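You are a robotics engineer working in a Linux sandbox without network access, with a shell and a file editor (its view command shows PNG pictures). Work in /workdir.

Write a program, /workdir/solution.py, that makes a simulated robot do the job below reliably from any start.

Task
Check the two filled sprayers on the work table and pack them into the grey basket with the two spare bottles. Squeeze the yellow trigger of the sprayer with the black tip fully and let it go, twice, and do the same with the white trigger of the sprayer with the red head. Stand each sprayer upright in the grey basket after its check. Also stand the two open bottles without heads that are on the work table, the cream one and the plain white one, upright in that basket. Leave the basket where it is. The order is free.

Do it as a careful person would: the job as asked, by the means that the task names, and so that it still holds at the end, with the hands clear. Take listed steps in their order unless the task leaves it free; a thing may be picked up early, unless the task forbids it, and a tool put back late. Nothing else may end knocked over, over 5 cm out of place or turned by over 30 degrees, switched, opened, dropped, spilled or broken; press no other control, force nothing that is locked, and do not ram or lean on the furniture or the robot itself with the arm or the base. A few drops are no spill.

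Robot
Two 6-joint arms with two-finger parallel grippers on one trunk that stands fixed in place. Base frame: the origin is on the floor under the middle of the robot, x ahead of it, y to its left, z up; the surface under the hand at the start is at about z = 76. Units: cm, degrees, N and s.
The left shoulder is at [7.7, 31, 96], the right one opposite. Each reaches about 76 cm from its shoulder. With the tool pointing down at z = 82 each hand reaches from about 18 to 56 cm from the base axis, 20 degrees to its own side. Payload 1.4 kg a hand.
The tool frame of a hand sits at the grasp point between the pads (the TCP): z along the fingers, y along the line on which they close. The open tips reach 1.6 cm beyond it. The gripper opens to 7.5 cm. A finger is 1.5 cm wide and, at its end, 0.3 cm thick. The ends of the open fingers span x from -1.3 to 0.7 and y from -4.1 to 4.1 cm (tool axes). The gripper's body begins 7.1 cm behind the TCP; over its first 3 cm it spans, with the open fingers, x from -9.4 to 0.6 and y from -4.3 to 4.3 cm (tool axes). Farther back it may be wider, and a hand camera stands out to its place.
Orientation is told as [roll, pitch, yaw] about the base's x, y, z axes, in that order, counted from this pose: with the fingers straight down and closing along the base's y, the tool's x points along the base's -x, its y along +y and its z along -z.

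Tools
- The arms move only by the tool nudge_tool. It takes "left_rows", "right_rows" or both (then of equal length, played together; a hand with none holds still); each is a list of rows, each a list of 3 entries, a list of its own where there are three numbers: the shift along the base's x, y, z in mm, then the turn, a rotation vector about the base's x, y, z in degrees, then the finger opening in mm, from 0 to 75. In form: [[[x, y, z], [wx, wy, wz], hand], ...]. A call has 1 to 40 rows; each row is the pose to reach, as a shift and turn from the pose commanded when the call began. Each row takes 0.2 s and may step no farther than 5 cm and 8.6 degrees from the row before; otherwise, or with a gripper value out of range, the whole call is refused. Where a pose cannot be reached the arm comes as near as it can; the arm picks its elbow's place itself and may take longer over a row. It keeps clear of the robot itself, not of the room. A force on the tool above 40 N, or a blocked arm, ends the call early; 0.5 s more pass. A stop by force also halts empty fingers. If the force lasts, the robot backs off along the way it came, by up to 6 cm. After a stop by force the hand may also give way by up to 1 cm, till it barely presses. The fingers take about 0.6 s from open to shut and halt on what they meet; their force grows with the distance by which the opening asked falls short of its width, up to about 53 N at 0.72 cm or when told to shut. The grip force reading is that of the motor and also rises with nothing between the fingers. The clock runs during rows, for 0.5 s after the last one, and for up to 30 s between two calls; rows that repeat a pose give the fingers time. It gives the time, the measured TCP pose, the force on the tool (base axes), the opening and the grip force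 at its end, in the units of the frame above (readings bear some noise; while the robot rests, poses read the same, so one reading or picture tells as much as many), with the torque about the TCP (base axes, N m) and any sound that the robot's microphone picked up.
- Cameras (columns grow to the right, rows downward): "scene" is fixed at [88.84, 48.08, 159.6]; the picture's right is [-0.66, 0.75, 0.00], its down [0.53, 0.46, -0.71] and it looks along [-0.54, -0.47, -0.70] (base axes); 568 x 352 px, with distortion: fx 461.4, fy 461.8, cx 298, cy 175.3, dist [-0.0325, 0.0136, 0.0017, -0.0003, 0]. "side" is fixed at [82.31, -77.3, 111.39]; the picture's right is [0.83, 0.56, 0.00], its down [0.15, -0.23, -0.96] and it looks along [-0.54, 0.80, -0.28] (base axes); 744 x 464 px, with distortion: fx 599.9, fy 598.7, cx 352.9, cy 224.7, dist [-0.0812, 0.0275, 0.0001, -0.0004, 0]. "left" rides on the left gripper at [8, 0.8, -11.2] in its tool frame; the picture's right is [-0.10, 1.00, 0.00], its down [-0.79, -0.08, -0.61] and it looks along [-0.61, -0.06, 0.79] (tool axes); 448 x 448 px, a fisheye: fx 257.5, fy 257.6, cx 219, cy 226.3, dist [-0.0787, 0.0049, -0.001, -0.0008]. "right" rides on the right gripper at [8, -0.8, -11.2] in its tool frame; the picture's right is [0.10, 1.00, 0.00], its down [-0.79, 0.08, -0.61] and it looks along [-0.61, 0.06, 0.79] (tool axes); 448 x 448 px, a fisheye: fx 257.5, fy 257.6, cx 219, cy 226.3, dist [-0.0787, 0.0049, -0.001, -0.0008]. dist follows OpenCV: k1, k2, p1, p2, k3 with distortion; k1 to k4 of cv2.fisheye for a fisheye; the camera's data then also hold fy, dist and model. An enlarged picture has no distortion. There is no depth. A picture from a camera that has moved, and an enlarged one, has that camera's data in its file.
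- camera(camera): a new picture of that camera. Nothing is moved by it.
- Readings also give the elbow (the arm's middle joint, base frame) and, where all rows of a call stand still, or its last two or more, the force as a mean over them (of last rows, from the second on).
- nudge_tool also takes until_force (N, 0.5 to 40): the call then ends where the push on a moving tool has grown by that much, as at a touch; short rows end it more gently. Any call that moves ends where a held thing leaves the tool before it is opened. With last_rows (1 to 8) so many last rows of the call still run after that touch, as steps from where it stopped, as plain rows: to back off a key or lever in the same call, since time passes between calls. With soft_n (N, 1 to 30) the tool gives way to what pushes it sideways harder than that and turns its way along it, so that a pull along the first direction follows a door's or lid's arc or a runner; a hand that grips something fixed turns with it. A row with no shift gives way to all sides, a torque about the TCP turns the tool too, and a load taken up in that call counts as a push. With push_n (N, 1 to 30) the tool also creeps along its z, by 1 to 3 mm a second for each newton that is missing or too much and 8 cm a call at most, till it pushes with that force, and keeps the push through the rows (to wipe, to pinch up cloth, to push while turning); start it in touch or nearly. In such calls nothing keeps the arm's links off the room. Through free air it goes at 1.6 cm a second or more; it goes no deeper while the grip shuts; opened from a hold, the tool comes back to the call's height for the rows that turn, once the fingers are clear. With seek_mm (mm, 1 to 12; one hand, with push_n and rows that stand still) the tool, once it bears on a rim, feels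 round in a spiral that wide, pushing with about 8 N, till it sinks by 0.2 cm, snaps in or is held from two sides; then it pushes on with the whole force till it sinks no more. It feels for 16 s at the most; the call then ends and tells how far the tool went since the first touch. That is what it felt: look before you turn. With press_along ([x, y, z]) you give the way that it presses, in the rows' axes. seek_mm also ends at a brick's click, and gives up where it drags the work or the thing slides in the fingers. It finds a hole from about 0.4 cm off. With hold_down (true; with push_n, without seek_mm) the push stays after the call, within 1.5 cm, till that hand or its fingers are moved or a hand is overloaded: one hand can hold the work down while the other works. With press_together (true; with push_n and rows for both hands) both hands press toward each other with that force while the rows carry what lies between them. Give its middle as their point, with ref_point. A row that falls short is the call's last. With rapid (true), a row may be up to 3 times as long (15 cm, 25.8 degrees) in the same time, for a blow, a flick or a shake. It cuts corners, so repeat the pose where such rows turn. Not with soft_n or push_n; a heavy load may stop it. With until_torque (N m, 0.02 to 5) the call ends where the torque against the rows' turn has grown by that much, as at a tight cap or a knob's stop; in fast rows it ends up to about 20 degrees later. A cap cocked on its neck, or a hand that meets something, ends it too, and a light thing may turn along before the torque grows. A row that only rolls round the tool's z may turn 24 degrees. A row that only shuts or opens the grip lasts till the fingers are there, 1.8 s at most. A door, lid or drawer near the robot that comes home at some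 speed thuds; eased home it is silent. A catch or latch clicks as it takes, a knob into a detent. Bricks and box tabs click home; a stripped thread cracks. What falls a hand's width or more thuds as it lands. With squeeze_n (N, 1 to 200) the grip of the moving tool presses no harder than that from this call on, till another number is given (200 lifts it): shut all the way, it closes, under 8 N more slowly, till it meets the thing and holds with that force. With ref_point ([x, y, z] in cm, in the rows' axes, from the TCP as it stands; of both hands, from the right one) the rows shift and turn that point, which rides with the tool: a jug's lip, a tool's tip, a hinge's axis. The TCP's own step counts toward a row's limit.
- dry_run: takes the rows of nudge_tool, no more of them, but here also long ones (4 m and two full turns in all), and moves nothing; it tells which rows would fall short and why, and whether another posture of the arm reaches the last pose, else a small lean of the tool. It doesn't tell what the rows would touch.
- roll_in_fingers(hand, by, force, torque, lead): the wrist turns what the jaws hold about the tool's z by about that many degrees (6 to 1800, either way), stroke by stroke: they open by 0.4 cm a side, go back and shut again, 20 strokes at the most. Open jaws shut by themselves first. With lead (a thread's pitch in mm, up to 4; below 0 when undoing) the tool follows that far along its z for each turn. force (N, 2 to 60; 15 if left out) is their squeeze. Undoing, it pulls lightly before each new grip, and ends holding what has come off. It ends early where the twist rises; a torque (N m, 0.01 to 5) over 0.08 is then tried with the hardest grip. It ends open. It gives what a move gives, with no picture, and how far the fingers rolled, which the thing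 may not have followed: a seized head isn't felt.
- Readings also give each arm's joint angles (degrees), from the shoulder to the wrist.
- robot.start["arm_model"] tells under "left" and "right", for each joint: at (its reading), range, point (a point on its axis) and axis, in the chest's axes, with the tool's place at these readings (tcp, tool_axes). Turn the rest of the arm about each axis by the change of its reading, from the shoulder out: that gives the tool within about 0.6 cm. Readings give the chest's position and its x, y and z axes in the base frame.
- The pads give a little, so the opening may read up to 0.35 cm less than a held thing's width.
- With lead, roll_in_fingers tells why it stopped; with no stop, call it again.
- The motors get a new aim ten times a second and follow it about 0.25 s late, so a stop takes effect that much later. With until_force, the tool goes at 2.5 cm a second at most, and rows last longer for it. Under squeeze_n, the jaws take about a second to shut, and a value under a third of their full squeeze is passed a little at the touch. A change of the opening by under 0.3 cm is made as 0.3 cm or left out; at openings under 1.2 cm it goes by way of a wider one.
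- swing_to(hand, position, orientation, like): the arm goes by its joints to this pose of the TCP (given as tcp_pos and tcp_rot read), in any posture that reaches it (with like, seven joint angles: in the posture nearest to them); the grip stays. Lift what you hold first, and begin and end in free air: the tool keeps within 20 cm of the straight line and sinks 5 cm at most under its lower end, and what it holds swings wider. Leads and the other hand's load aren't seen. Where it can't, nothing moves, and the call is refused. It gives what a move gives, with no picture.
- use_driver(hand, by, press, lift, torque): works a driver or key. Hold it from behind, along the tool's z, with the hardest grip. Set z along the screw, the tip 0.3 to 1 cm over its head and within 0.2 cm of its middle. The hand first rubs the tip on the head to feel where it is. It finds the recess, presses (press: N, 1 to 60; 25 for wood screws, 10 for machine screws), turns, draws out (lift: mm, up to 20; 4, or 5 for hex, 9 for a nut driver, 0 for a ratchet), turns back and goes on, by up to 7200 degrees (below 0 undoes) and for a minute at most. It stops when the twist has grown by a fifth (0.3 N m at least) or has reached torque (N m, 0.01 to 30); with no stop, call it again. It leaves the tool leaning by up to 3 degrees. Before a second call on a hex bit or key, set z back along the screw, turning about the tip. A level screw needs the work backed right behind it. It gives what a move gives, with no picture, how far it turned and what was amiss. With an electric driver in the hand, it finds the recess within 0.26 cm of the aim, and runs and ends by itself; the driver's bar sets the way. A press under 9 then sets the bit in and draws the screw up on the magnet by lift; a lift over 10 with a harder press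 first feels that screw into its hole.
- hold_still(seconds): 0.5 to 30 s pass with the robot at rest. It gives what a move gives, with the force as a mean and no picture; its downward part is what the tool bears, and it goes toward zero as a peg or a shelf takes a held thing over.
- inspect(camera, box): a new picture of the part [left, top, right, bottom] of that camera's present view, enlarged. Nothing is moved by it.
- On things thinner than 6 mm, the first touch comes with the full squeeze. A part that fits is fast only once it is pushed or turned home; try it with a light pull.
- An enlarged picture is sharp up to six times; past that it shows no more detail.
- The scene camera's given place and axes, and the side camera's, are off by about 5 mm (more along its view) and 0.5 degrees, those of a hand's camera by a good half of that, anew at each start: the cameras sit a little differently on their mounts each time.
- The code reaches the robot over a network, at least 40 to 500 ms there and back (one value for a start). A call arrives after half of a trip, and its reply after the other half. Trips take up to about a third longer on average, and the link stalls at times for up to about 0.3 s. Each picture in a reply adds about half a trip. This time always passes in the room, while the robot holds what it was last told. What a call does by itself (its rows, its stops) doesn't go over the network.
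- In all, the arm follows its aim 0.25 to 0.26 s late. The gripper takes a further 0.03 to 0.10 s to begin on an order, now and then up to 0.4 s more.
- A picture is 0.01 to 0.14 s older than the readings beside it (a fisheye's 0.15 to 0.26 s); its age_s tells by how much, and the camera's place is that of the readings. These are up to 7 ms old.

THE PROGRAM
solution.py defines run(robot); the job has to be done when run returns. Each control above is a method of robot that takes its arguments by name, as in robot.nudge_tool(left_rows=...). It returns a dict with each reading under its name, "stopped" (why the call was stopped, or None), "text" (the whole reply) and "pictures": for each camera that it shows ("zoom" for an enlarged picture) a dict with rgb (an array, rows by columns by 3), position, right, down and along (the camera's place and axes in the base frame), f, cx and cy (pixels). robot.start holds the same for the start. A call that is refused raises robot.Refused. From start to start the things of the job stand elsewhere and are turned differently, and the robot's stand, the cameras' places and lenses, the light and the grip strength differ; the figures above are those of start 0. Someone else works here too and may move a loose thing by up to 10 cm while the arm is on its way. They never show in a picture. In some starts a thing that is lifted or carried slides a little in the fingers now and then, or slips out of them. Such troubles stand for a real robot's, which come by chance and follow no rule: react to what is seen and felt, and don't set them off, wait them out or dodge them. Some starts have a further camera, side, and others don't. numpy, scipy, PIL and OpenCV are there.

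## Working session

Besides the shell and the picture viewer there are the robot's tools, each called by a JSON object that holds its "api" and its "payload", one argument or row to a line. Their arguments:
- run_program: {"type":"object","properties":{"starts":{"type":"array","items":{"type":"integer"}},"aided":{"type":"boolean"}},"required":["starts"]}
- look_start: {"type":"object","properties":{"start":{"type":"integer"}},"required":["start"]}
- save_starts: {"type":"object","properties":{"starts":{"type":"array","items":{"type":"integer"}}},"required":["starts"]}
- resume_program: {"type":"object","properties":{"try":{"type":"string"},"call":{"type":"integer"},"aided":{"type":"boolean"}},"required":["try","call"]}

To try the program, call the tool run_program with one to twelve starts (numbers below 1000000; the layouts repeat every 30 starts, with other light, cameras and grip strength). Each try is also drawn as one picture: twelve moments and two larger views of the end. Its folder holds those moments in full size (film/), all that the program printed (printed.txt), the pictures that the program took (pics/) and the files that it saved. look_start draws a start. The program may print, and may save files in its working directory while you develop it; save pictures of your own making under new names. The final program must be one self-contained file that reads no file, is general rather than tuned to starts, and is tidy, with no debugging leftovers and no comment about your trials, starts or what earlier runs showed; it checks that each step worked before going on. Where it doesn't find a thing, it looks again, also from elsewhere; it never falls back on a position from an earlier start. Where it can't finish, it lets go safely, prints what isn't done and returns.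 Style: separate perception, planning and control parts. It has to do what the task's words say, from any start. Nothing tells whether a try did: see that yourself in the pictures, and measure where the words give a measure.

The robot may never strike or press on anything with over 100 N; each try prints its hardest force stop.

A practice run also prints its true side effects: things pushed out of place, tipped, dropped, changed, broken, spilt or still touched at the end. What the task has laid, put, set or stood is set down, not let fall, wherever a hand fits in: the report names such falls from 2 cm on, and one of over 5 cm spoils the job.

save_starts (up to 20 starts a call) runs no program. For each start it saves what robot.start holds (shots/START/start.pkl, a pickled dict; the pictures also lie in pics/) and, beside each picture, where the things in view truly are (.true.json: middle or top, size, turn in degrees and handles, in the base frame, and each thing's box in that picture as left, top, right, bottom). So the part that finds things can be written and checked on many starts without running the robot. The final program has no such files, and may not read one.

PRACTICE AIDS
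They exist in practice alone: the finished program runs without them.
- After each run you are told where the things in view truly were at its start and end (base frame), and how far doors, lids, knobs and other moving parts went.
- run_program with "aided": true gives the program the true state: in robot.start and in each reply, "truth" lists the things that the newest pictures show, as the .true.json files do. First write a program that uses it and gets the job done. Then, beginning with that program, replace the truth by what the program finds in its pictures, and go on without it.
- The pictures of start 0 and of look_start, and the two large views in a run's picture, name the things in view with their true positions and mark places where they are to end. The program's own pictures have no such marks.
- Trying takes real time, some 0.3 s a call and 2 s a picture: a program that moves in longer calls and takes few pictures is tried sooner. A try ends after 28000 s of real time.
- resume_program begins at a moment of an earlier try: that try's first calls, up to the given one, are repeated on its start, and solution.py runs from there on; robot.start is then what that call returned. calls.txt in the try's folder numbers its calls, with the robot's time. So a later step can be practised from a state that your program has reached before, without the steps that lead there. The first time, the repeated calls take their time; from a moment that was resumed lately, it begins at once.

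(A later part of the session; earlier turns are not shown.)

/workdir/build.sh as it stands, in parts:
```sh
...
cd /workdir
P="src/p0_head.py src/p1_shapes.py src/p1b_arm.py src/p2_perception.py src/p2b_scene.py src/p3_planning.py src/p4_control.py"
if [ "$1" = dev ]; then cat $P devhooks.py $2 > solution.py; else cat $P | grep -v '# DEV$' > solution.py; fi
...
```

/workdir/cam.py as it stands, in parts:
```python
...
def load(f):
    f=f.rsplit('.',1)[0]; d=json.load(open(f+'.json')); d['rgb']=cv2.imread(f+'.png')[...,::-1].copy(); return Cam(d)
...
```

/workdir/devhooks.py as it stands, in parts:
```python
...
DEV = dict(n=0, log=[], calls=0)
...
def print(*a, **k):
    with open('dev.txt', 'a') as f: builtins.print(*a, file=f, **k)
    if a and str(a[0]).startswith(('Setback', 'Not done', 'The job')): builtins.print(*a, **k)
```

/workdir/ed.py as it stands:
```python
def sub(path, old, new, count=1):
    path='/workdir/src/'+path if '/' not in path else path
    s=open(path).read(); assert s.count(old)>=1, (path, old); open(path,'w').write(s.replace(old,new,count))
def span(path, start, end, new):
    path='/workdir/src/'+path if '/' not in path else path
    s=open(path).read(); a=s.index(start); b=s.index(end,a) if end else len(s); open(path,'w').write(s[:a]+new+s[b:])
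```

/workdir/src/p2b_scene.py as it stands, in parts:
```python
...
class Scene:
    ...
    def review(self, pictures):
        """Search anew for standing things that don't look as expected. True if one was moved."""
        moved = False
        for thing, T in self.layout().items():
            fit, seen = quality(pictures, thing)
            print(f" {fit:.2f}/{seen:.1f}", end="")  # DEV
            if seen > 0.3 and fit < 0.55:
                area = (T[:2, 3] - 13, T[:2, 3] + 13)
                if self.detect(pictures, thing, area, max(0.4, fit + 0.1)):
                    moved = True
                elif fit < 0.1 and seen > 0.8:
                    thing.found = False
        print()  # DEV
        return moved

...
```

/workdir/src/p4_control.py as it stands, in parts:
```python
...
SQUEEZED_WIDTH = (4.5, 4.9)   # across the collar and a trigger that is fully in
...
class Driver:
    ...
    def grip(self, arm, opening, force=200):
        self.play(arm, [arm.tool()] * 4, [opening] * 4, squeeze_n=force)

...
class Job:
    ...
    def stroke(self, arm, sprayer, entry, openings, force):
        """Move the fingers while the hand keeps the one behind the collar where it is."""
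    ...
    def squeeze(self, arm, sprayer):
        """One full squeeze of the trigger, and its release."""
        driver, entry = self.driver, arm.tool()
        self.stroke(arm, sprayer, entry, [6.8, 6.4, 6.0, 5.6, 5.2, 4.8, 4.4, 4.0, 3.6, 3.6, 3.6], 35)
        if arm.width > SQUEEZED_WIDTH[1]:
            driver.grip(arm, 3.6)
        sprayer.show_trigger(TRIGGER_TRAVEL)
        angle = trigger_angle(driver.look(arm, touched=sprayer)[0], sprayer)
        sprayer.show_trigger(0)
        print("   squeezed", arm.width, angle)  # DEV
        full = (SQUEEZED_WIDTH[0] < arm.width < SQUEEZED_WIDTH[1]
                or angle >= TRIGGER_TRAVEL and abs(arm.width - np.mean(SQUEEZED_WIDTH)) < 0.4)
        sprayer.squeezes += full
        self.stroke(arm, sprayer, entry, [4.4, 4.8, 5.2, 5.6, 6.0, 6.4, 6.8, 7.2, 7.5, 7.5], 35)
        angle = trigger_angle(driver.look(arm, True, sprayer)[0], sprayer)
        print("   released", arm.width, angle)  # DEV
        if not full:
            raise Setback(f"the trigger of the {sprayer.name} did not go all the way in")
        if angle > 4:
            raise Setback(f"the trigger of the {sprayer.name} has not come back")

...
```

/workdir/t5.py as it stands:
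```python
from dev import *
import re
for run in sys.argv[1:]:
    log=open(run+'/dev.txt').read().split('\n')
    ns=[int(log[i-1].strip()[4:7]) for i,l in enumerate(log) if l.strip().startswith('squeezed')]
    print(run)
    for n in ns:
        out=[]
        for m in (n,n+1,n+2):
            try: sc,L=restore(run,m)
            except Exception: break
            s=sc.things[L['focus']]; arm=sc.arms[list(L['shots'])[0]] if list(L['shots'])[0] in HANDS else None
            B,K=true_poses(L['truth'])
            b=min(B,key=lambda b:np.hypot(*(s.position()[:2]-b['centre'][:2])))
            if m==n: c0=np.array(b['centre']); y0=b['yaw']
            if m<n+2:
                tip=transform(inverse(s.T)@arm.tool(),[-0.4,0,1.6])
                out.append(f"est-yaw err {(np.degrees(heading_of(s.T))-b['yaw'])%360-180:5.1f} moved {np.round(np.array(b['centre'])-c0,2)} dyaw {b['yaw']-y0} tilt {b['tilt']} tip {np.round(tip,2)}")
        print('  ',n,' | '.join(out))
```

{"api": "run_program", "payload": {
  "starts": [21,3,4,9,10,11,14,15],
  "aided": true
}}

```text
start 21: the program ran to its end; ended at 411 s after 262 calls; force stops 0; side effects: none; picture: runs/015_start21/film.png
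truly, at the start (base frame, cm): black-tipped spray head trigger middle [42.0, 35.4, 92.4], turned to -0.0 degrees (shut 0.0, open 20.0); spray bottle middle [42.0, 32.0, 83.7], turned -90.0 degrees; grey basket top [61.9, 9.0, 76.3], turned 167.0 degrees; red spray head trigger middle [42.0, -25.5, 92.4], turned to -0.0 degrees (shut 0.0, open 20.0); spray bottle middle [42.0, -22.0, 83.7], turned 90.0 degrees; spray bottle middle [67.8, -21.5, 83.7], turned -2.0 degrees; spray bottle middle [64.8, 41.0, 83.7], turned 94.0 degrees; red spray head middle [42.0, -22.4, 86.8], turned 90.0 degrees; red spray head nozzle middle [42.0, -26.9, 96.3], turned to 90.0 degrees (shut 0.0, open 90.0); black-tipped spray head middle [42.0, 32.4, 86.8], turned -90.0 degrees; black-tipped spray head nozzle middle [42.0, 36.9, 96.3], turned to 90.0 degrees (shut 0.0, open 90.0); basket middle [61.9, 9.0, 81.3], turned 167.0 degrees
truly, at the end (base frame, cm): black-tipped spray head trigger middle [67.6, 2.2, 92.7], turned to -0.0 degrees (shut 0.0, open 20.0); spray bottle middle [64.5, 3.6, 84.0], turned 155.0 degrees; grey basket top [61.9, 9.0, 76.3], turned 167.0 degrees; red spray head trigger middle [75.4, 9.6, 92.7], turned to -0.0 degrees (shut 0.0, open 20.0); spray bottle middle [72.1, 10.5, 84.0], turned 164.0 degrees; spray bottle middle [52.5, 6.6, 84.0], turned 29.0 degrees; spray bottle middle [60.3, 14.2, 84.0], turned 82.0 degrees
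truly, parts that move: black-tipped spray head trigger turns from 0 (shut) to 20 (open) degrees: -0 at the start, -0 to 20 on the way, -0 at the end; red spray head trigger turns from 0 (shut) to 20 (open) degrees: -0 at the start, -0 to 20 on the way, -0 at the end; red spray head nozzle turns from 0 (shut) to 90 (open) degrees: 90 at the start, 90 to 90 on the way, 90 at the end; black-tipped spray head nozzle turns from 0 (shut) to 90 (open) degrees: 90 at the start, 90 to 90 on the way, 90 at the end; seedling turns from -85 (shut) to 85 (open) degrees: 0 at the start, 0 to 0 on the way, 0 at the end; seedling turns from -85 (shut) to 85 (open) degrees: 0 at the start, 0 to 0 on the way, 0 at the end
The job is done.

start 3: the program ran to its end; ended at 407 s after 240 calls; force stops 0; side effects: none; picture: runs/015_start3/film.png
truly, at the start (base frame, cm): black-tipped spray head trigger middle [37.0, 30.4, 92.4], turned to -0.0 degrees (shut 0.0, open 20.0); spray bottle middle [37.0, 27.0, 83.7], turned -90.0 degrees; grey basket top [55.0, -1.3, 76.3], turned -150.0 degrees; red spray head trigger middle [37.0, -30.5, 92.4], turned to -0.0 degrees (shut 0.0, open 20.0); spray bottle middle [37.0, -27.0, 83.7], turned 90.0 degrees; spray bottle middle [48.8, -30.5, 83.7], turned 4.0 degrees; spray bottle middle [54.2, 27.6, 83.7], turned -92.0 degrees; red spray head middle [37.0, -27.4, 86.8], turned 90.0 degrees; red spray head nozzle middle [37.0, -31.9, 96.3], turned to 90.0 degrees (shut 0.0, open 90.0); black-tipped spray head middle [37.0, 27.4, 86.8], turned -90.0 degrees; black-tipped spray head nozzle middle [37.0, 31.9, 96.3], turned to 90.0 degrees (shut 0.0, open 90.0); basket middle [55.0, -1.3, 81.3], turned -150.0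 degrees
truly, at the end (base frame, cm): black-tipped spray head trigger middle [53.3, 3.7, 92.7], turned to -0.0 degrees (shut 0.0, open 20.0); spray bottle middle [50.5, 1.7, 84.0], turned -144.0 degrees; red spray head trigger middle [63.3, -6.2, 92.7], turned to -0.0 degrees (shut 0.0, open 20.0); spray bottle middle [60.4, -4.4, 84.0], turned 148.0 degrees; spray bottle middle [50.2, -9.7, 84.0], turned 27.0 degrees; spray bottle middle [60.7, 7.4, 84.0], turned -82.0 degrees; black-tipped spray head nozzle middle [54.5, 4.6, 96.6], turned to 90.0 degrees (shut 0.0, open 90.0); black-tipped spray head middle [50.8, 1.9, 87.1], turned -144.0 degrees
truly, parts that move: black-tipped spray head trigger turns from 0 (shut) to 20 (open) degrees: -0 at the start, -0 to 20 on the way, -0 at the end; red spray head trigger turns from 0 (shut) to 20 (open) degrees: -0 at the start, -0 to 20 on the way, -0 at the end; red spray head nozzle turns from 0 (shut) to 90 (open) degrees: 90 at the start, 90 to 90 on the way, 90 at the end; black-tipped spray head nozzle turns from 0 (shut) to 90 (open) degrees: 90 at the start, 90 to 90 on the way, 90 at the end
The job is done.

start 4: the program ran to its end; ended at 407 s after 292 calls; force stops 0; side effects: none; picture: runs/015_start4/film.png
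truly, at the start (base frame, cm): black-tipped spray head trigger middle [32.0, 30.4, 92.4], turned to -0.0 degrees (shut 0.0, open 20.0); spray bottle middle [32.0, 27.0, 83.7], turned -90.0 degrees; grey basket top [45.9, -1.1, 76.3], turned -19.0 degrees; red spray head trigger middle [32.0, -30.5, 92.4], turned to -0.0 degrees (shut 0.0, open 20.0); spray bottle middle [32.0, -27.0, 83.7], turned 90.0 degrees; spray bottle middle [44.6, -29.4, 83.7], turned -95.0 degrees; spray bottle middle [59.3, 26.9, 83.7], turned -160.0 degrees; red spray head middle [32.0, -27.4, 86.8], turned 90.0 degrees; red spray head nozzle middle [32.0, -31.9, 96.3], turned to 90.0 degrees (shut 0.0, open 90.0); black-tipped spray head middle [32.0, 27.4, 86.8], turned -90.0 degrees; black-tipped spray head nozzle middle [32.0, 31.9, 96.3], turned to 90.0 degrees (shut 0.0, open 90.0); basket middle [45.9, -1.1, 81.3], turned -19.0 degrees
truly, at the end (base frame, cm): black-tipped spray head trigger middle [44.1, -7.2, 92.7], turned to -0.0 degrees (shut 0.0, open 20.0); spray bottle middle [41.7, -4.7, 84.0], turned 135.0 degrees; grey basket top [45.9, -1.1, 76.3], turned -19.0 degrees; red spray head trigger middle [42.5, 4.0, 92.7], turned to -0.0 degrees (shut 0.0, open 20.0); spray bottle middle [39.7, 6.1, 84.0], turned 144.0 degrees; spray bottle middle [53.1, -8.3, 84.0], turned -116.0 degrees; spray bottle middle [50.8, 2.0, 84.0], turned 171.0 degrees; black-tipped spray head nozzle middle [45.1, -8.2, 96.6], turned to 90.0 degrees (shut 0.0, open 90.0); red spray head middle [40.0, 5.9, 87.1], turned 144.0 degrees; black-tipped spray head middle [41.9, -5.0, 87.1], turned 135.0 degrees; red spray head nozzle middle [43.6, 3.2, 96.6], turned to 90.0 degrees (shut 0.0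, open 90.0)
truly, parts that move: black-tipped spray head trigger turns from 0 (shut) to 20 (open) degrees: -0 at the start, -0 to 20 on the way, -0 at the end; red spray head trigger turns from 0 (shut) to 20 (open) degrees: -0 at the start, -0 to 20 on the way, -0 at the end; red spray head nozzle turns from 0 (shut) to 90 (open) degrees: 90 at the start, 90 to 90 on the way, 90 at the end; black-tipped spray head nozzle turns from 0 (shut) to 90 (open) degrees: 90 at the start, 90 to 90 on the way, 90 at the end
The job is done.

start 9: the program ran to its end; ended at 490 s after 299 calls; force stops 0; side effects: none; picture: runs/015_start9/film.png
truly, at the start (base frame, cm): black-tipped spray head trigger middle [32.0, 25.4, 92.4], turned to -0.0 degrees (shut 0.0, open 20.0); spray bottle middle [32.0, 22.0, 83.7], turned -90.0 degrees; grey basket top [37.8, -0.9, 76.3], turned 177.0 degrees; red spray head trigger middle [32.0, -35.5, 92.4], turned to -0.0 degrees (shut 0.0, open 20.0); spray bottle middle [32.0, -32.0, 83.7], turned 90.0 degrees; spray bottle middle [45.4, -37.9, 83.7], turned -91.0 degrees; spray bottle middle [57.4, 21.6, 83.7], turned -107.0 degrees; red spray head middle [32.0, -32.4, 86.8], turned 90.0 degrees; red spray head nozzle middle [32.0, -36.9, 96.3], turned to 90.0 degrees (shut 0.0, open 90.0); black-tipped spray head middle [32.0, 22.4, 86.8], turned -90.0 degrees; black-tipped spray head nozzle middle [32.0, 26.9, 96.3], turned to 90.0 degrees (shut 0.0, open 90.0); basket middle [37.8, -0.9, 81.3], turned 177.0 degrees
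truly, at the end (base frame, cm): black-tipped spray head trigger middle [37.5, 7.2, 92.7], turned to -0.0 degrees (shut 0.0, open 20.0); spray bottle middle [35.2, 4.6, 84.0], turned -131.0 degrees; grey basket top [37.8, -0.9, 76.3], turned 177.0 degrees; red spray head trigger middle [31.0, -2.2, 92.7], turned to -0.0 degrees (shut 0.0, open 20.0); spray bottle middle [28.7, -4.8, 84.0], turned -132.0 degrees; spray bottle middle [40.9, -5.7, 84.0], turned -76.0 degrees; spray bottle middle [47.6, 3.0, 84.0], turned -131.0 degrees; black-tipped spray head nozzle middle [38.4, 8.3, 96.6], turned to 90.0 degrees (shut 0.0, open 90.0); red spray head middle [29.0, -4.5, 87.1], turned -132.0 degrees; black-tipped spray head middle [35.5, 4.9, 87.1], turned -131.0 degrees; red spray head nozzle middle [31.9, -1.1, 96.6], turned to 90.0 degrees (shut 0.0, open 90.0); basket middle [37.8, -0.9, 81.3], turned 177.0 degrees
truly, parts that move: black-tipped spray head trigger turns from 0 (shut) to 20 (open) degrees: -0 at the start, -0 to 19.5 on the way, -0 at the end; red spray head trigger turns from 0 (shut) to 20 (open) degrees: -0 at the start, -0 to 20 on the way, -0 at the end; red spray head nozzle turns from 0 (shut) to 90 (open) degrees: 90 at the start, 90 to 90 on the way, 90 at the end; black-tipped spray head nozzle turns from 0 (shut) to 90 (open) degrees: 90 at the start, 90 to 90 on the way, 90 at the end
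The job is done.

start 10: the program ran to its end; ended at 463 s after 306 calls; force stops 0; side effects: none; picture: runs/015_start10/film.png
truly, at the start (base frame, cm): black-tipped spray head trigger middle [32.0, 25.4, 92.4], turned to -0.0 degrees (shut 0.0, open 20.0); spray bottle middle [32.0, 22.0, 83.7], turned -90.0 degrees; grey basket top [43.7, -4.3, 76.3], turned 159.0 degrees; red spray head trigger middle [32.0, -35.5, 92.4], turned to -0.0 degrees (shut 0.0, open 20.0); spray bottle middle [32.0, -32.0, 83.7], turned 90.0 degrees; spray bottle middle [48.3, -43.1, 83.7], turned 177.0 degrees; spray bottle middle [60.9, 22.6, 83.7], turned -76.0 degrees; red spray head middle [32.0, -32.4, 86.8], turned 90.0 degrees; red spray head nozzle middle [32.0, -36.9, 96.3], turned to 90.0 degrees (shut 0.0, open 90.0); black-tipped spray head nozzle middle [32.0, 26.9, 96.3], turned to 90.0 degrees (shut 0.0, open 90.0); black-tipped spray head middle [32.0, 22.4, 86.8], turned -90.0 degrees; basket middle [43.7, -4.3, 81.3], turned 159.0 degrees; sponge middle [55.0, 55.0, 77.6]
truly, at the end (base frame, cm): black-tipped spray head trigger middle [42.8, -5.4, 92.7], turned to -0.0 degrees (shut 0.0, open 20.0); spray bottle middle [39.9, -7.3, 84.0], turned -146.0 degrees; grey basket top [43.7, -4.3, 76.3], turned 159.0 degrees; red spray head trigger middle [39.9, 6.2, 92.7], turned to -0.0 degrees (shut 0.0, open 20.0); spray bottle middle [37.5, 3.7, 84.0], turned -133.0 degrees; spray bottle middle [50.5, -12.0, 84.0], turned -157.0 degrees; spray bottle middle [48.4, -1.0, 84.0], turned -106.0 degrees; red spray head nozzle middle [40.8, 7.3, 96.6], turned to 90.0 degrees (shut 0.0, open 90.0); black-tipped spray head middle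 [40.2, -7.1, 87.1], turned -146.0 degrees; red spray head middle [37.8, 4.0, 87.1], turned -133.0 degrees; black-tipped spray head nozzle middle [43.9, -4.6, 96.6], turned to 90.0 degrees (shut 0.0, open 90.0); basket middle [43.7, -4.3, 81.3], turned 159.0 degrees
truly, parts that move: black-tipped spray head trigger turns from 0 (shut) to 20 (open) degrees: -0 at the start, -0 to 20 on the way, -0 at the end; red spray head trigger turns from 0 (shut) to 20 (open) degrees: -0 at the start, -0 to 20 on the way, -0 at the end; red spray head nozzle turns from 0 (shut) to 90 (open) degrees: 90 at the start, 90 to 90 on the way, 90 at the end; black-tipped spray head nozzle turns from 0 (shut) to 90 (open) degrees: 90 at the start, 90 to 90 on the way, 90 at the end
The job is done.

start 11: the program ran to its end; ended at 394 s after 254 calls; force stops 0; side effects: none; picture: runs/015_start11/film.png
truly, at the start (base frame, cm): black-tipped spray head trigger middle [37.0, 30.4, 92.4], turned to -0.0 degrees (shut 0.0, open 20.0); spray bottle middle [37.0, 27.0, 83.7], turned -90.0 degrees; grey basket top [51.5, -0.9, 76.3], turned -99.0 degrees; red spray head trigger middle [37.0, -30.5, 92.4], turned to -0.0 degrees (shut 0.0, open 20.0); spray bottle middle [37.0, -27.0, 83.7], turned 90.0 degrees; spray bottle middle [50.6, -29.4, 83.7], turned -2.0 degrees; spray bottle middle [63.6, 30.0, 83.7], turned 88.0 degrees; red spray head middle [37.0, -27.4, 86.8], turned 90.0 degrees; black-tipped spray head middle [37.0, 27.4, 86.8], turned -90.0 degrees; red spray head nozzle middle [37.0, -31.9, 96.3], turned to 90.0 degrees (shut 0.0, open 90.0); black-tipped spray head nozzle middle [37.0, 31.9, 96.3], turned to 90.0 degrees (shut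 0.0, open 90.0); basket middle [51.5, -0.9, 81.3], turned -99.0 degrees
truly, at the end (base frame, cm): black-tipped spray head trigger middle [50.1, 5.3, 92.7], turned to -0.0 degrees (shut 0.0, open 20.0); spray bottle middle [47.4, 3.2, 84.0], turned -142.0 degrees; grey basket top [51.5, -0.9, 76.3], turned -99.0 degrees; red spray head trigger middle [59.0, -6.8, 92.7], turned to -0.0 degrees (shut 0.0, open 20.0); spray bottle middle [56.2, -4.8, 84.0], turned 145.0 degrees; spray bottle middle [46.0, -8.7, 84.0], turned 29.0 degrees; spray bottle middle [57.9, 7.1, 84.0], turned 64.0 degrees; black-tipped spray head nozzle middle [51.2, 6.2, 96.6], turned to 90.0 degrees (shut 0.0, open 90.0); black-tipped spray head middle [47.7, 3.4, 87.1], turned -142.0 degrees; red spray head middle [56.5, -5.0, 87.1], turned 145.0 degrees; red spray head nozzle middle [60.2, -7.6, 96.6], turned to 90.0 degrees (shut 0.0, open 90.0)
truly, parts that move: black-tipped spray head trigger turns from 0 (shut) to 20 (open) degrees: -0 at the start, -0 to 20 on the way, -0 at the end; red spray head trigger turns from 0 (shut) to 20 (open) degrees: -0 at the start, -0 to 20 on the way, -0 at the end; red spray head nozzle turns from 0 (shut) to 90 (open) degrees: 90 at the start, 90 to 90 on the way, 90 at the end; black-tipped spray head nozzle turns from 0 (shut) to 90 (open) degrees: 90 at the start, 90 to 90 on the way, 90 at the end; seedling turns from -85 (shut) to 85 (open) degrees: 0 at the start, 0 to 0 on the way, 0 at the end
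The job is done.

start 14: the program ran to its end; ended at 444 s after 244 calls; force stops 0; side effects: none; picture: runs/015_start14/film.png
truly, at the start (base frame, cm): black-tipped spray head trigger middle [37.0, 30.4, 92.4], turned to -0.0 degrees (shut 0.0, open 20.0); spray bottle middle [37.0, 27.0, 83.7], turned -90.0 degrees; grey basket top [58.0, -3.0, 76.3], turned 11.0 degrees; red spray head trigger middle [37.0, -30.5, 92.4], turned to -0.0 degrees (shut 0.0, open 20.0); spray bottle middle [37.0, -27.0, 83.7], turned 90.0 degrees; spray bottle middle [52.8, -36.6, 83.7], turned -87.0 degrees; spray bottle middle [63.0, 30.2, 83.7], turned -180.0 degrees; red spray head middle [37.0, -27.4, 86.8], turned 90.0 degrees; black-tipped spray head middle [37.0, 27.4, 86.8], turned -90.0 degrees; red spray head nozzle middle [37.0, -31.9, 96.3], turned to 90.0 degrees (shut 0.0, open 90.0); black-tipped spray head nozzle middle [37.0, 31.9, 96.3], turned to 90.0 degrees (shut 0.0, open 90.0); basket middle [58.0, -3.0, 81.3], turned 11.0 degrees
truly, at the end (base frame, cm): black-tipped spray head trigger middle [59.9, -6.7, 92.7], turned to -0.0 degrees (shut 0.0, open 20.0); spray bottle middle [56.7, -8.0, 84.0], turned -157.0 degrees; grey basket top [58.0, -3.0, 76.3], turned 11.0 degrees; red spray head trigger middle [51.9, -2.2, 92.7], turned to -0.0 degrees (shut 0.0, open 20.0); spray bottle middle [49.1, -0.2, 84.0], turned 145.0 degrees; spray bottle middle [67.9, -6.3, 84.0], turned -73.0 degrees; spray bottle middle [60.2, 2.5, 84.0], turned 137.0 degrees; red spray head nozzle middle [53.0, -3.0, 96.6], turned to 90.0 degrees (shut 0.0, open 90.0); red spray head middle [49.4, -0.4, 87.1], turned 145.0 degrees; black-tipped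 spray head middle [57.1, -7.9, 87.1], turned -157.0 degrees; black-tipped spray head nozzle middle [61.2, -6.1, 96.6], turned to 90.0 degrees (shut 0.0, open 90.0)
truly, parts that move: black-tipped spray head trigger turns from 0 (shut) to 20 (open) degrees: -0 at the start, -0 to 20 on the way, -0 at the end; red spray head trigger turns from 0 (shut) to 20 (open) degrees: -0 at the start, -0 to 20 on the way, -0 at the end; red spray head nozzle turns from 0 (shut) to 90 (open) degrees: 90 at the start, 90 to 90 on the way, 90 at the end; black-tipped spray head nozzle turns from 0 (shut) to 90 (open) degrees: 90 at the start, 90 to 90 on the way, 90 at the end; seedling turns from -85 (shut) to 85 (open) degrees: 0 at the start, 0 to 0 on the way, 0 at the end
The job is done.

start 15: the program ran to its end; ended at 420 s after 256 calls; force stops 0; side effects: none; picture: runs/015_start15/film.png
truly, at the start (base frame, cm): black-tipped spray head trigger middle [37.0, 35.4, 92.4], turned to -0.0 degrees (shut 0.0, open 20.0); spray bottle middle [37.0, 32.0, 83.7], turned -90.0 degrees; grey basket top [51.4, 4.0, 76.3], turned -107.0 degrees; red spray head trigger middle [37.0, -25.5, 92.4], turned to -0.0 degrees (shut 0.0, open 20.0); spray bottle middle [37.0, -22.0, 83.7], turned 90.0 degrees; spray bottle middle [48.0, -24.5, 83.7], turned -95.0 degrees; spray bottle middle [54.8, 32.4, 83.7], turned -81.0 degrees; red spray head middle [37.0, -22.4, 86.8], turned 90.0 degrees; red spray head nozzle middle [37.0, -26.9, 96.3], turned to 90.0 degrees (shut 0.0, open 90.0); black-tipped spray head middle [37.0, 32.4, 86.8], turned -90.0 degrees; black-tipped spray head nozzle middle [37.0, 36.9, 96.3], turned to 90.0 degrees (shut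 0.0, open 90.0); basket middle [51.4, 4.0, 81.3], turned -107.0 degrees
truly, at the end (base frame, cm): black-tipped spray head trigger middle [51.2, 6.4, 92.7], turned to -0.0 degrees (shut 0.0, open 20.0); spray bottle middle [48.2, 8.0, 84.0], turned 151.0 degrees; grey basket top [51.4, 4.0, 76.3], turned -107.0 degrees; red spray head trigger middle [58.7, -2.5, 92.7], turned to -0.0 degrees (shut 0.0, open 20.0); spray bottle middle [55.8, -0.6, 84.0], turned 148.0 degrees; spray bottle middle [44.4, -3.0, 84.0], turned -67.0 degrees; spray bottle middle [59.1, 10.8, 84.0], turned -135.0 degrees; black-tipped spray head middle [48.5, 7.8, 87.1], turned 151.0 degrees; black-tipped spray head nozzle middle [52.4, 5.7, 96.6], turned to 90.0 degrees (shut 0.0, open 90.0); red spray head nozzle middle [59.9, -3.2, 96.6], turned to 90.0 degrees (shut 0.0, open 90.0); red spray head middle [56.1, -0.8, 87.1], turned 148.0 degrees
truly, parts that move: black-tipped spray head trigger turns from 0 (shut) to 20 (open) degrees: -0 at the start, -0 to 20 on the way, -0 at the end; red spray head trigger turns from 0 (shut) to 20 (open) degrees: -0 at the start, -0 to 20 on the way, -0 at the end; red spray head nozzle turns from 0 (shut) to 90 (open) degrees: 90 at the start, 90 to 90 on the way, 90 at the end; black-tipped spray head nozzle turns from 0 (shut) to 90 (open) degrees: 90 at the start, 90 to 90 on the way, 90 at the end
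The job is done.
```

```bash
cd /workdir && python3 sm.py runs/015_*; python3 t5.py runs/015_start9 runs/015_start21 | cut -c1-200; grep -h "trig " runs/015_*/dev.txt | sed 's/.* \(...-trig [0-9.]*\).*/\1/' | sort | uniq -c
```

```text
== runs/015_start10
PICK first right 1.9 p35 g3.39
PICK second left 1.8 p45 g3.55
PICK black left 1.5 p40n g1.83
CHECK black left 1.7 sq4.8/22.0 sq4.8/20.0
PICK black right 1.6 p55 g1.83
PICK red right 0.9 p5 g1.91
CHECK red right 1.6 sq4.76/20.0 sq4.76/20.0
PICK red right 1.7 p35 g1.83
The job is done.
== runs/015_start11
PICK second left 1.8 p45 g3.5
CHECK red right 1.8 sq4.76/20.0 sq4.76/20.0
PICK red left 1.5 p65 unsettled0.32 g1.84
PICK first right 1.9 p35 g3.42
CHECK black left 1.8 sq4.75/20.0 sq4.74/20.0
PICK black right 1.5 p65 g1.81
The job is done.
== runs/015_start14
PICK second right 1.6 p65 g3.33 005:head e2.9
PICK first left 1.7 p55 g3.28
CHECK black left 1.8 sq4.73/20.0 sq4.73/18.0
PICK black right 1.5 p65 g1.83
CHECK red right 1.8 sq4.78/22.0 sq4.78/20.0
PICK red left 1.6 p60 g1.83
The job is done.
== runs/015_start15
PICK first left 1.8 p45 g3.45
CHECK red right 1.8 sq4.76/20.0 sq4.74/20.0
PICK red left 1.6 p55 g1.82
PICK second right 1.9 p35 g3.43
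CHECK black left 1.8 sq4.78/20.0 sq4.74/20.0
PICK black left 1.5 p10 g1.86
PICK black left 1.7 p40 g1.84
The job is done.
== runs/015_start21
CHECK red right 1.9 sq4.75/20.0 sq4.75/20.0
PICK red left 1.5 p75 g1.83
PICK second left 1.7 p45 g3.45
CHECK black left 2.0 sq4.75/20.0 sq4.75/20.0
PICK black left 1.5 p20 g1.85
PICK black left 1.6 p65 g1.83
PICK first right 1.7 p55 g3.41
The job is done.
== runs/015_start3
PICK second left 1.7 p55 g3.46
CHECK red right 1.8 sq4.76/20.0 sq4.76/20.0
PICK red left 1.5 p65 g1.82
PICK first right 1.9 p35 g3.33
CHECK black left 1.8 sq4.78/22.0 sq4.73/22.0
PICK black right 1.5 p65 g1.82
The job is done.
== runs/015_start4
PICK first right 1.8 p35 g3.57
PICK second left 1.8 p35 g3.39
PICK black left 1.5 p20 g1.83
CHECK black left 1.7 sq4.78/20.0 sq4.76/20.0
PICK black left 1.7 p40 g1.83
PICK red right 1.4 p10 g1.83
CHECK red right 1.6 sq4.73/22.0 sq4.76/20.0
PICK red left 1.6 p65 g1.83
The job is done.
== runs/015_start9
PICK first left 1.9 p35 g3.38
PICK second right 1.8 p35 g3.49
PICK black left 1.5 p40n g1.82
CHECK black left 1.7 unsettled0.33 sq4.82/20.0 sq4.85/18.0
PICK black right 1.6 p50 g1.82
PICK red right 1.5 p20 g1.82
CHECK red right 1.8 sq4.79/20.0 sq4.78/20.0
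PICK red right 1.7 p40 g1.85
The job is done.
runs/015_start9
   28 est-yaw err   1.4 moved [0. 0. 0.] dyaw 0.0 tilt 1 tip [ 0.75 -0.37 15.18] | est-yaw err   1.4 moved [ 0.1 -0.6 -0.1] dyaw 0.0 tilt 0 tip [ 1.22 -0.59 15.24]
   30 est-yaw err   2.0 moved [0. 0. 0.] dyaw 0.0 tilt 0 tip [ 0.75 -0.27 15.13] | est-yaw err   3.0 moved [ 0.1 -0.5 -0.1] dyaw -1.0 tilt 0 tip [ 1.16 -0.48 15.26]
   50 est-yaw err   3.6 moved [0. 0. 0.] dyaw 0.0 tilt 0 tip [ 0.85  0.43 15.14] | est-yaw err   1.7 moved [-0.2  0.6 -0.1] dyaw 2.0 tilt 0 tip [ 1.29  0.31 15.14]
   52 est-yaw err   1.5 moved [0. 0. 0.] dyaw 0.0 tilt 0 tip [ 0.79  0.28 15.11] | est-yaw err  -0.5 moved [-0.1  0.6 -0.1] dyaw 2.0 tilt 0 tip [ 1.28  0.08 14.99]
runs/015_start21
   6 est-yaw err  -0.5 moved [0. 0. 0.] dyaw 0.0 tilt 0 tip [ 0.79  0.31 15.27] | est-yaw err  -0.4 moved [ 0.1  0.6 -0.1] dyaw 0.0 tilt 0 tip [ 0.97  0.55 15.3 ]
   8 est-yaw err  -0.2 moved [0. 0. 0.] dyaw 0.0 tilt 0 tip [ 0.78  0.28 15.29] | est-yaw err  -1.2 moved [ 0.2  0.7 -0.1] dyaw 1.0 tilt 0 tip [ 1.1   0.57 15.04]
   28 est-yaw err   1.1 moved [0. 0. 0.] dyaw 0.0 tilt 0 tip [ 0.8  -0.46 15.14] | est-yaw err   1.1 moved [-0.1 -0.6 -0.1] dyaw 0.0 tilt 0 tip [ 1.25 -0.31 15.26]
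   30 est-yaw err   2.0 moved [0. 0. 0.] dyaw 0.0 tilt 0 tip [ 0.95 -0.45 15.27] | est-yaw err   3.0 moved [ 0.  -0.3 -0.1] dyaw -1.0 tilt 0 tip [ 1.28 -0.23 15.25]
      1 bla-trig 19.2
      1 bla-trig 19.5
      1 bla-trig 19.8
     13 bla-trig 20.0
     16 red-trig 20.0
```

```bash
cd /workdir && grep -n -B6 -A2 "bla-trig 19" runs/015_start*/dev.txt | cut -c1-150 | grep -v "agree\|txt-[0-9]*- [-0-9]" ; python3 - <<'E'
import pickle,cv2,numpy as np
ims=[]
for r,n in (('015_start9',27),('015_start9',28),('015_start9',30),('015_start9',50)):
    L=pickle.load(open(f'/workdir/runs/{r}/look{n:03d}.pkl','rb')); im=list(L['shots'].values())[0]['rgb'][130:340,120:330,::-1]
    ims.append(cv2.resize(np.clip((im/255.)**0.6*255,0,255).astype(np.uint8),None,fx=2.2,fy=2.2,interpolation=cv2.INTER_CUBIC))
cv2.imwrite('/workdir/v/a.png',np.hstack(ims))
E
```

```text
runs/015_start10/dev.txt-164-  look028 c139 y basket[0.6, 0.4, -0.0] red head[0.7, 0.4, -0.0] lack tip[0.7, 0.4, 0.0] n bottle[0.6, 0.4, -0.3] n bottl
runs/015_start10/dev.txt-165-   released 7.25 0.0
runs/015_start10/dev.txt-166-   settle 0.35 0.20 sag [0.2 0.5 0. ]
runs/015_start10/dev.txt-167-   !! ['heard: click']
runs/015_start10/dev.txt:170:  look029 c143 bla-trig 19.8 y basket[0.6, 0.4, -0.0] red head[0.7, 0.4, -0.0] lack tip[0.7, 0.5, -0.1] n bottle[0.6, 0.4
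runs/015_start10/dev.txt-171-   squeezed 4.8 20.0
--
runs/015_start9/dev.txt-152-  look027 c140 
runs/015_start9/dev.txt-153-   settle 0.13 sag [-0.   0.1  0.1]
runs/015_start9/dev.txt-154-   !! ['heard: click']
runs/015_start9/dev.txt:157:  look028 c142 bla-trig 19.5
runs/015_start9/dev.txt-158-   squeezed 4.82 20.0
--
runs/015_start9/dev.txt-165-  look029 c146 
runs/015_start9/dev.txt-166-   released 7.5 0.0
runs/015_start9/dev.txt-167-   settle 0.33 0.20 sag [-0.2  0.1 -0.2]
runs/015_start9/dev.txt-168-   !! ['heard: click']
runs/015_start9/dev.txt:171:  look030 c149 bla-trig 19.2
runs/015_start9/dev.txt-172-   squeezed 4.85 18.0
```

View /workdir/v/a.png

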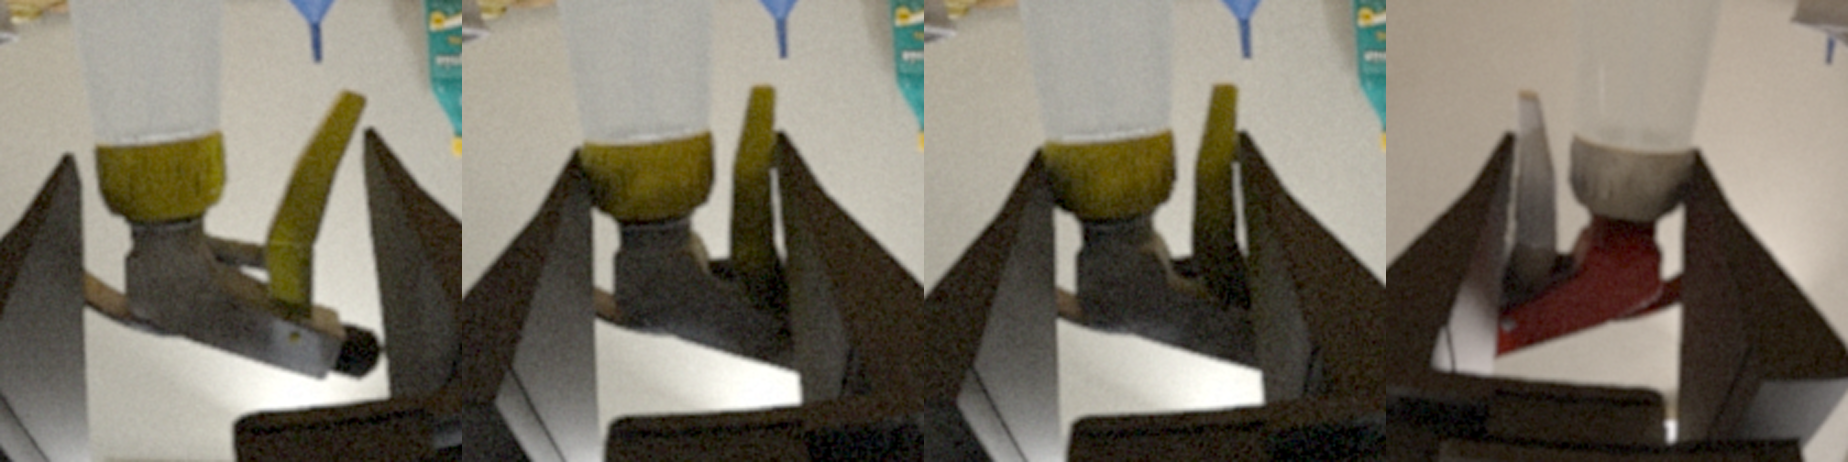

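```bash
cd /workdir && sed -n 1,50p runs/015_start14/dev.txt | cut -c1-170 | grep -v "^$"; python3 - <<'E'
import cv2
im=cv2.imread('/workdir/runs/015_start14/look005.jpg'); cv2.imwrite('/workdir/v/a.png',cv2.resize(im,None,fx=0.62,fy=0.62,interpolation=cv2.INTER_AREA))
E
```

```text
   detect grey basket [58.3 -2.3 76. ] 0.63 2.0
   detect sprayer with the red head [ 37.3 -26.9  76. ] 0.45 1.63
   detect sprayer with the black tip [37.3 27.3 76. ] 0.41 2.0
   detect first open bottle [63.3 30.6 76. ] 0.72 1.76
   detect second open bottle [ 52.8 -36.4  76. ] 0.7 1.58
 0.72/3.8 0.64/3.1 0.80/3.4 0.85/3.6 0.76/3.4
 0.72/3.8 0.64/3.1 0.80/3.4 0.85/3.6 0.76/3.4
   agree l 0.75 step [ 0.3  0.3  0.5 -2.   1.7  5.1]
   agree r 0.83 step [0.2 0.  0.5 0.7 1.4 2. ]
  look001 c8 
PICK second open bottle right 1.6 pitch 115 [ 0.   0.  12.8]
 0.70/1.9 0.42/1.3   detect sprayer with the red head [ 37.5 -26.8  76. ] 0.43 1.32
 0.77/2.0 0.91/1.8 0.76/1.6
 0.69/2.5 0.49/1.9   detect sprayer with the red head [ 37.5 -26.8  76. ] 0.49 1.91
 0.78/2.0 0.80/2.3 0.85/2.6
   agree r 0.75 step [-0.3  0.2  0.1 -0.5  0.5  0.8]
  look002 c12 red head[0.5, 0.2, -0.0]
 0.70/1.9 0.37/1.0   detect sprayer with the red head [ 37.5 -26.9  76. ] 0.54 0.98
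 0.76/2.0 0.90/1.8 0.76/1.6
 0.68/2.5 0.55/1.0   detect sprayer with the red head [ 37.5 -26.9  76. ] 0.55 0.98
 0.76/2.0 0.90/1.8 0.76/2.6
   agree r 0.70 step [ 0.1 -0.1  0.2  0.3 -0.4  0.2]
  look003 c17 
   settle 5.00 0.85 0.24 sag [ 0.3 -0.   0.1]
 0.00/0.0 0.00/0.0 0.00/0.0 0.00/0.0 0.00/0.0
   agree r 0.62 step [ 0.   0.1 -0.1  0.  -0.  -0.1]
  look004 c20 
   gripped 3.33 15.4
   settle 0.92 0.12 sag [0.4 0.  0.8]
 0.70/1.9 0.36/0.7   detect sprayer with the red head [ 36.5 -29.9  76. ] 0.48 0.74
 0.79/2.0 0.91/1.8
 0.69/2.4 0.48/0.7   detect sprayer with the red head [ 36.4 -30.5  76. ] 0.51 0.75
 0.79/2.0 0.91/1.8
   agree r 0.46 step [ 0.3  0.1 -0.2  0.3  0.   0.2]
  look005 c26 red head[-0.4, -2.9, 0.0] n bottle[0.5, 0.2, -0.2] tilt 1/2
   load 3.33 [ 0.03 -0.03 12.89] 116 z 78.11 q [0.73 0.82]
 0.67/1.6 0.21/1.7   detect sprayer with the red head [ 37.6 -26.9  76. ] 0.48 1.64
 0.79/1.0 0.90/1.8
 0.69/1.7 0.48/1.6   detect sprayer with the red head [ 37.6 -26.9  76. ] 0.48 1.63
 0.78/1.0 0.90/1.8
   agree r 0.17 step [ 0.1 -0.3 -0.2  0.2  0.7 -0.7]
  look006 c31 red head[0.6, 0.1, 0.0] n bottle[0.6, 0.4, 0.0] tilt 1/1
   load 3.33 [ 0.06 -0.02 12.91] 116 z 87.9 q [0.62 0.82]
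 0.65/1.5 0.49/1.6   detect sprayer with the red head [ 37.6 -26.9  76. ] 0.48 1.63
 0.78/1.0 0.90/1.8
 0.68/1.7 0.48/1.6   detect sprayer with the red head [ 37.6 -26.9  76. ] 0.48 1.63
 0.78/1.0 0.90/1.8
   agree r 0.28 step [ 0.3 -0.1 -0.1  0.3  1.  -0.2]
  look007 c35 red head[0.6, 0.1, 0.0] n bottle[0.6, 0.3, 0.1] tilt 2/3
```

View /workdir/v/a.png

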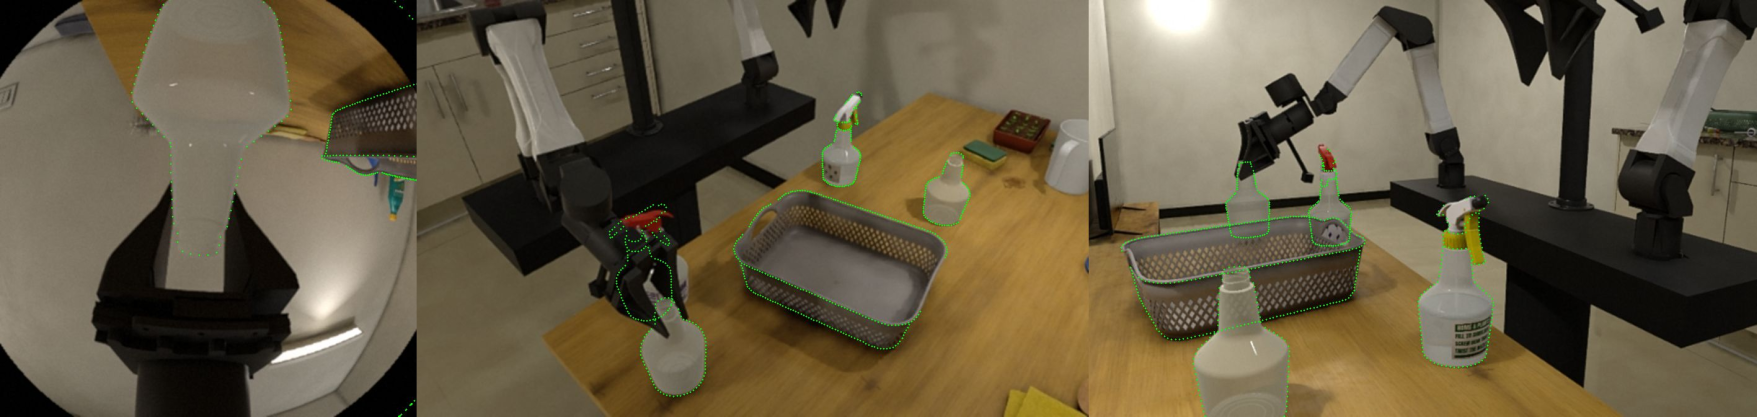

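```bash
cd /workdir && python3 - <<'E'
from ed import *
C='p4_control.py'
sub(C,'''        if arm.width > SQUEEZED_WIDTH[1]:
            driver.grip(arm, 3.6)
''','''        print("   stroke", arm.width, driver.last[arm.name + "_finger_force"])  # DEV
        self.stroke(arm, sprayer, entry, [3.6] * 3, 200)
''')
sub(C,'print("   squeezed", arm.width, angle)','print("   squeezed", arm.width, angle, driver.last[arm.name + "_finger_force"])')
sub('p2b_scene.py','max(0.4, fit + 0.1)):','max(0.4, fit + (0.1 if seen > 1.2 else 0.25))):')
E
sed -n '/def stroke/,/def check/p' src/p4_control.py; sed -n 145,185p runs/015_start10/dev.txt | cut -c1-120 | grep -v "^ [-0-9]" | grep -v '^$'
```

```text
    def stroke(self, arm, sprayer, entry, openings, force):
        """Move the fingers while the hand keeps the one behind the collar where it is."""
        travel = np.clip((6.3 - np.r_[openings[1:], openings[-1]]) / 2, 0, 0.8)
        try:
            self.driver.play(arm, [shifted(entry, -way * sprayer.T[:3, 0]) for way in travel],
                             openings, squeeze_n=force)
        except Slip:
            self.driver.grip(arm, openings[-1], force)

    def squeeze(self, arm, sprayer):
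        """One full squeeze of the trigger, and its release."""
        driver, entry = self.driver, arm.tool()
        self.stroke(arm, sprayer, entry, [6.8, 6.4, 6.0, 5.6, 5.2, 4.8, 4.4, 4.0, 3.6, 3.6, 3.6], 35)
        print("   stroke", arm.width, driver.last[arm.name + "_finger_force"])  # DEV
        self.stroke(arm, sprayer, entry, [3.6] * 3, 200)
        sprayer.show_trigger(TRIGGER_TRAVEL)
        angle = trigger_angle(driver.look(arm, touched=sprayer)[0], sprayer)
        sprayer.show_trigger(0)
        print("   squeezed", arm.width, angle, driver.last[arm.name + "_finger_force"])  # DEV
        full = (SQUEEZED_WIDTH[0] < arm.width < SQUEEZED_WIDTH[1]
                or angle >= TRIGGER_TRAVEL and abs(arm.width - np.mean(SQUEEZED_WIDTH)) < 0.4)
        sprayer.squeezes += full
        self.stroke(arm, sprayer, entry, [4.4, 4.8, 5.2, 5.6, 6.0, 6.4, 6.8, 7.2, 7.5, 7.5], 35)
        angle = trigger_angle(driver.look(arm, True, sprayer)[0], sprayer)
        print("   released", arm.width, angle)  # DEV
        if not full:
            raise Setback(f"the trigger of the {sprayer.name} did not go all the way in")
        if angle > 4:
            raise Setback(f"the trigger of the {sprayer.name} has not come back")

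    def check(self, sprayer):
   agree l 0.47 step [-0.  -0.1 -0.   0.3  0.2  0.1]
  look025 c130 y basket[0.6, 0.4, -0.0] red head[0.7, 0.4, -0.0] lack tip[0.7, 0.4, 0.0] n bottle[0.6, 0.4, -0.3] n bott
   settle 1.85 0.49 0.08 sag [0.7 0.5 0.4]
   agree l 0.41 step [-0.   0.   0.1  0.1  0.2  0.1]
  look026 c133 y basket[0.6, 0.4, -0.0] red head[0.7, 0.4, -0.0] lack tip[0.7, 0.4, -0.0] n bottle[0.6, 0.4, -0.3] n bot
   settle 0.08 sag [0.7 0.5 0.4]
   !! ['heard: click']
   agree l 0.39 step [ 0.   0.2 -0.1 -0.1 -0.1 -0.2]
  look027 c135 bla-trig 20.0 y basket[0.6, 0.4, -0.0] red head[0.7, 0.4, -0.0] lack tip[0.7, 0.5, -0.1] n bottle[0.6, 0.
   squeezed 4.8 22.0
   agree l 0.43 step [-0.  -0.1 -0.  -0.2 -0.1 -0. ]
  look028 c139 y basket[0.6, 0.4, -0.0] red head[0.7, 0.4, -0.0] lack tip[0.7, 0.4, 0.0] n bottle[0.6, 0.4, -0.3] n bott
   released 7.25 0.0
   settle 0.35 0.20 sag [0.2 0.5 0. ]
   !! ['heard: click']
   agree l 0.40 step [-0.   0.2 -0.1  0.  -0.  -0. ]
  look029 c143 bla-trig 19.8 y basket[0.6, 0.4, -0.0] red head[0.7, 0.4, -0.0] lack tip[0.7, 0.5, -0.1] n bottle[0.6, 0.
   squeezed 4.8 20.0
   agree l 0.43 step [-0.  -0.1  0.  -0.1 -0.   0. ]
  look030 c147 y basket[0.6, 0.4, -0.0] red head[0.7, 0.4, -0.0] lack tip[0.6, 0.3, 0.0] n bottle[0.6, 0.4, -0.3] n bott
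   released 7.49 0.0
   settle 0.31 0.19 sag [ 0.2  0.4 -0.2]
PICK sprayer with the black tip right 1.6 pitch 125 [ 0.8  0.  18.4]
   agree r 0.82 step [ 0.4 -0.3  0.2  0.7  0.7 -0.2]
  look031 c155 y basket[0.6, 0.4, -0.0] red head[0.7, 0.4, -0.0] lack tip[0.6, 0.3, 0.0] n bottle[0.6, 0.4, -0.3] n bott
```

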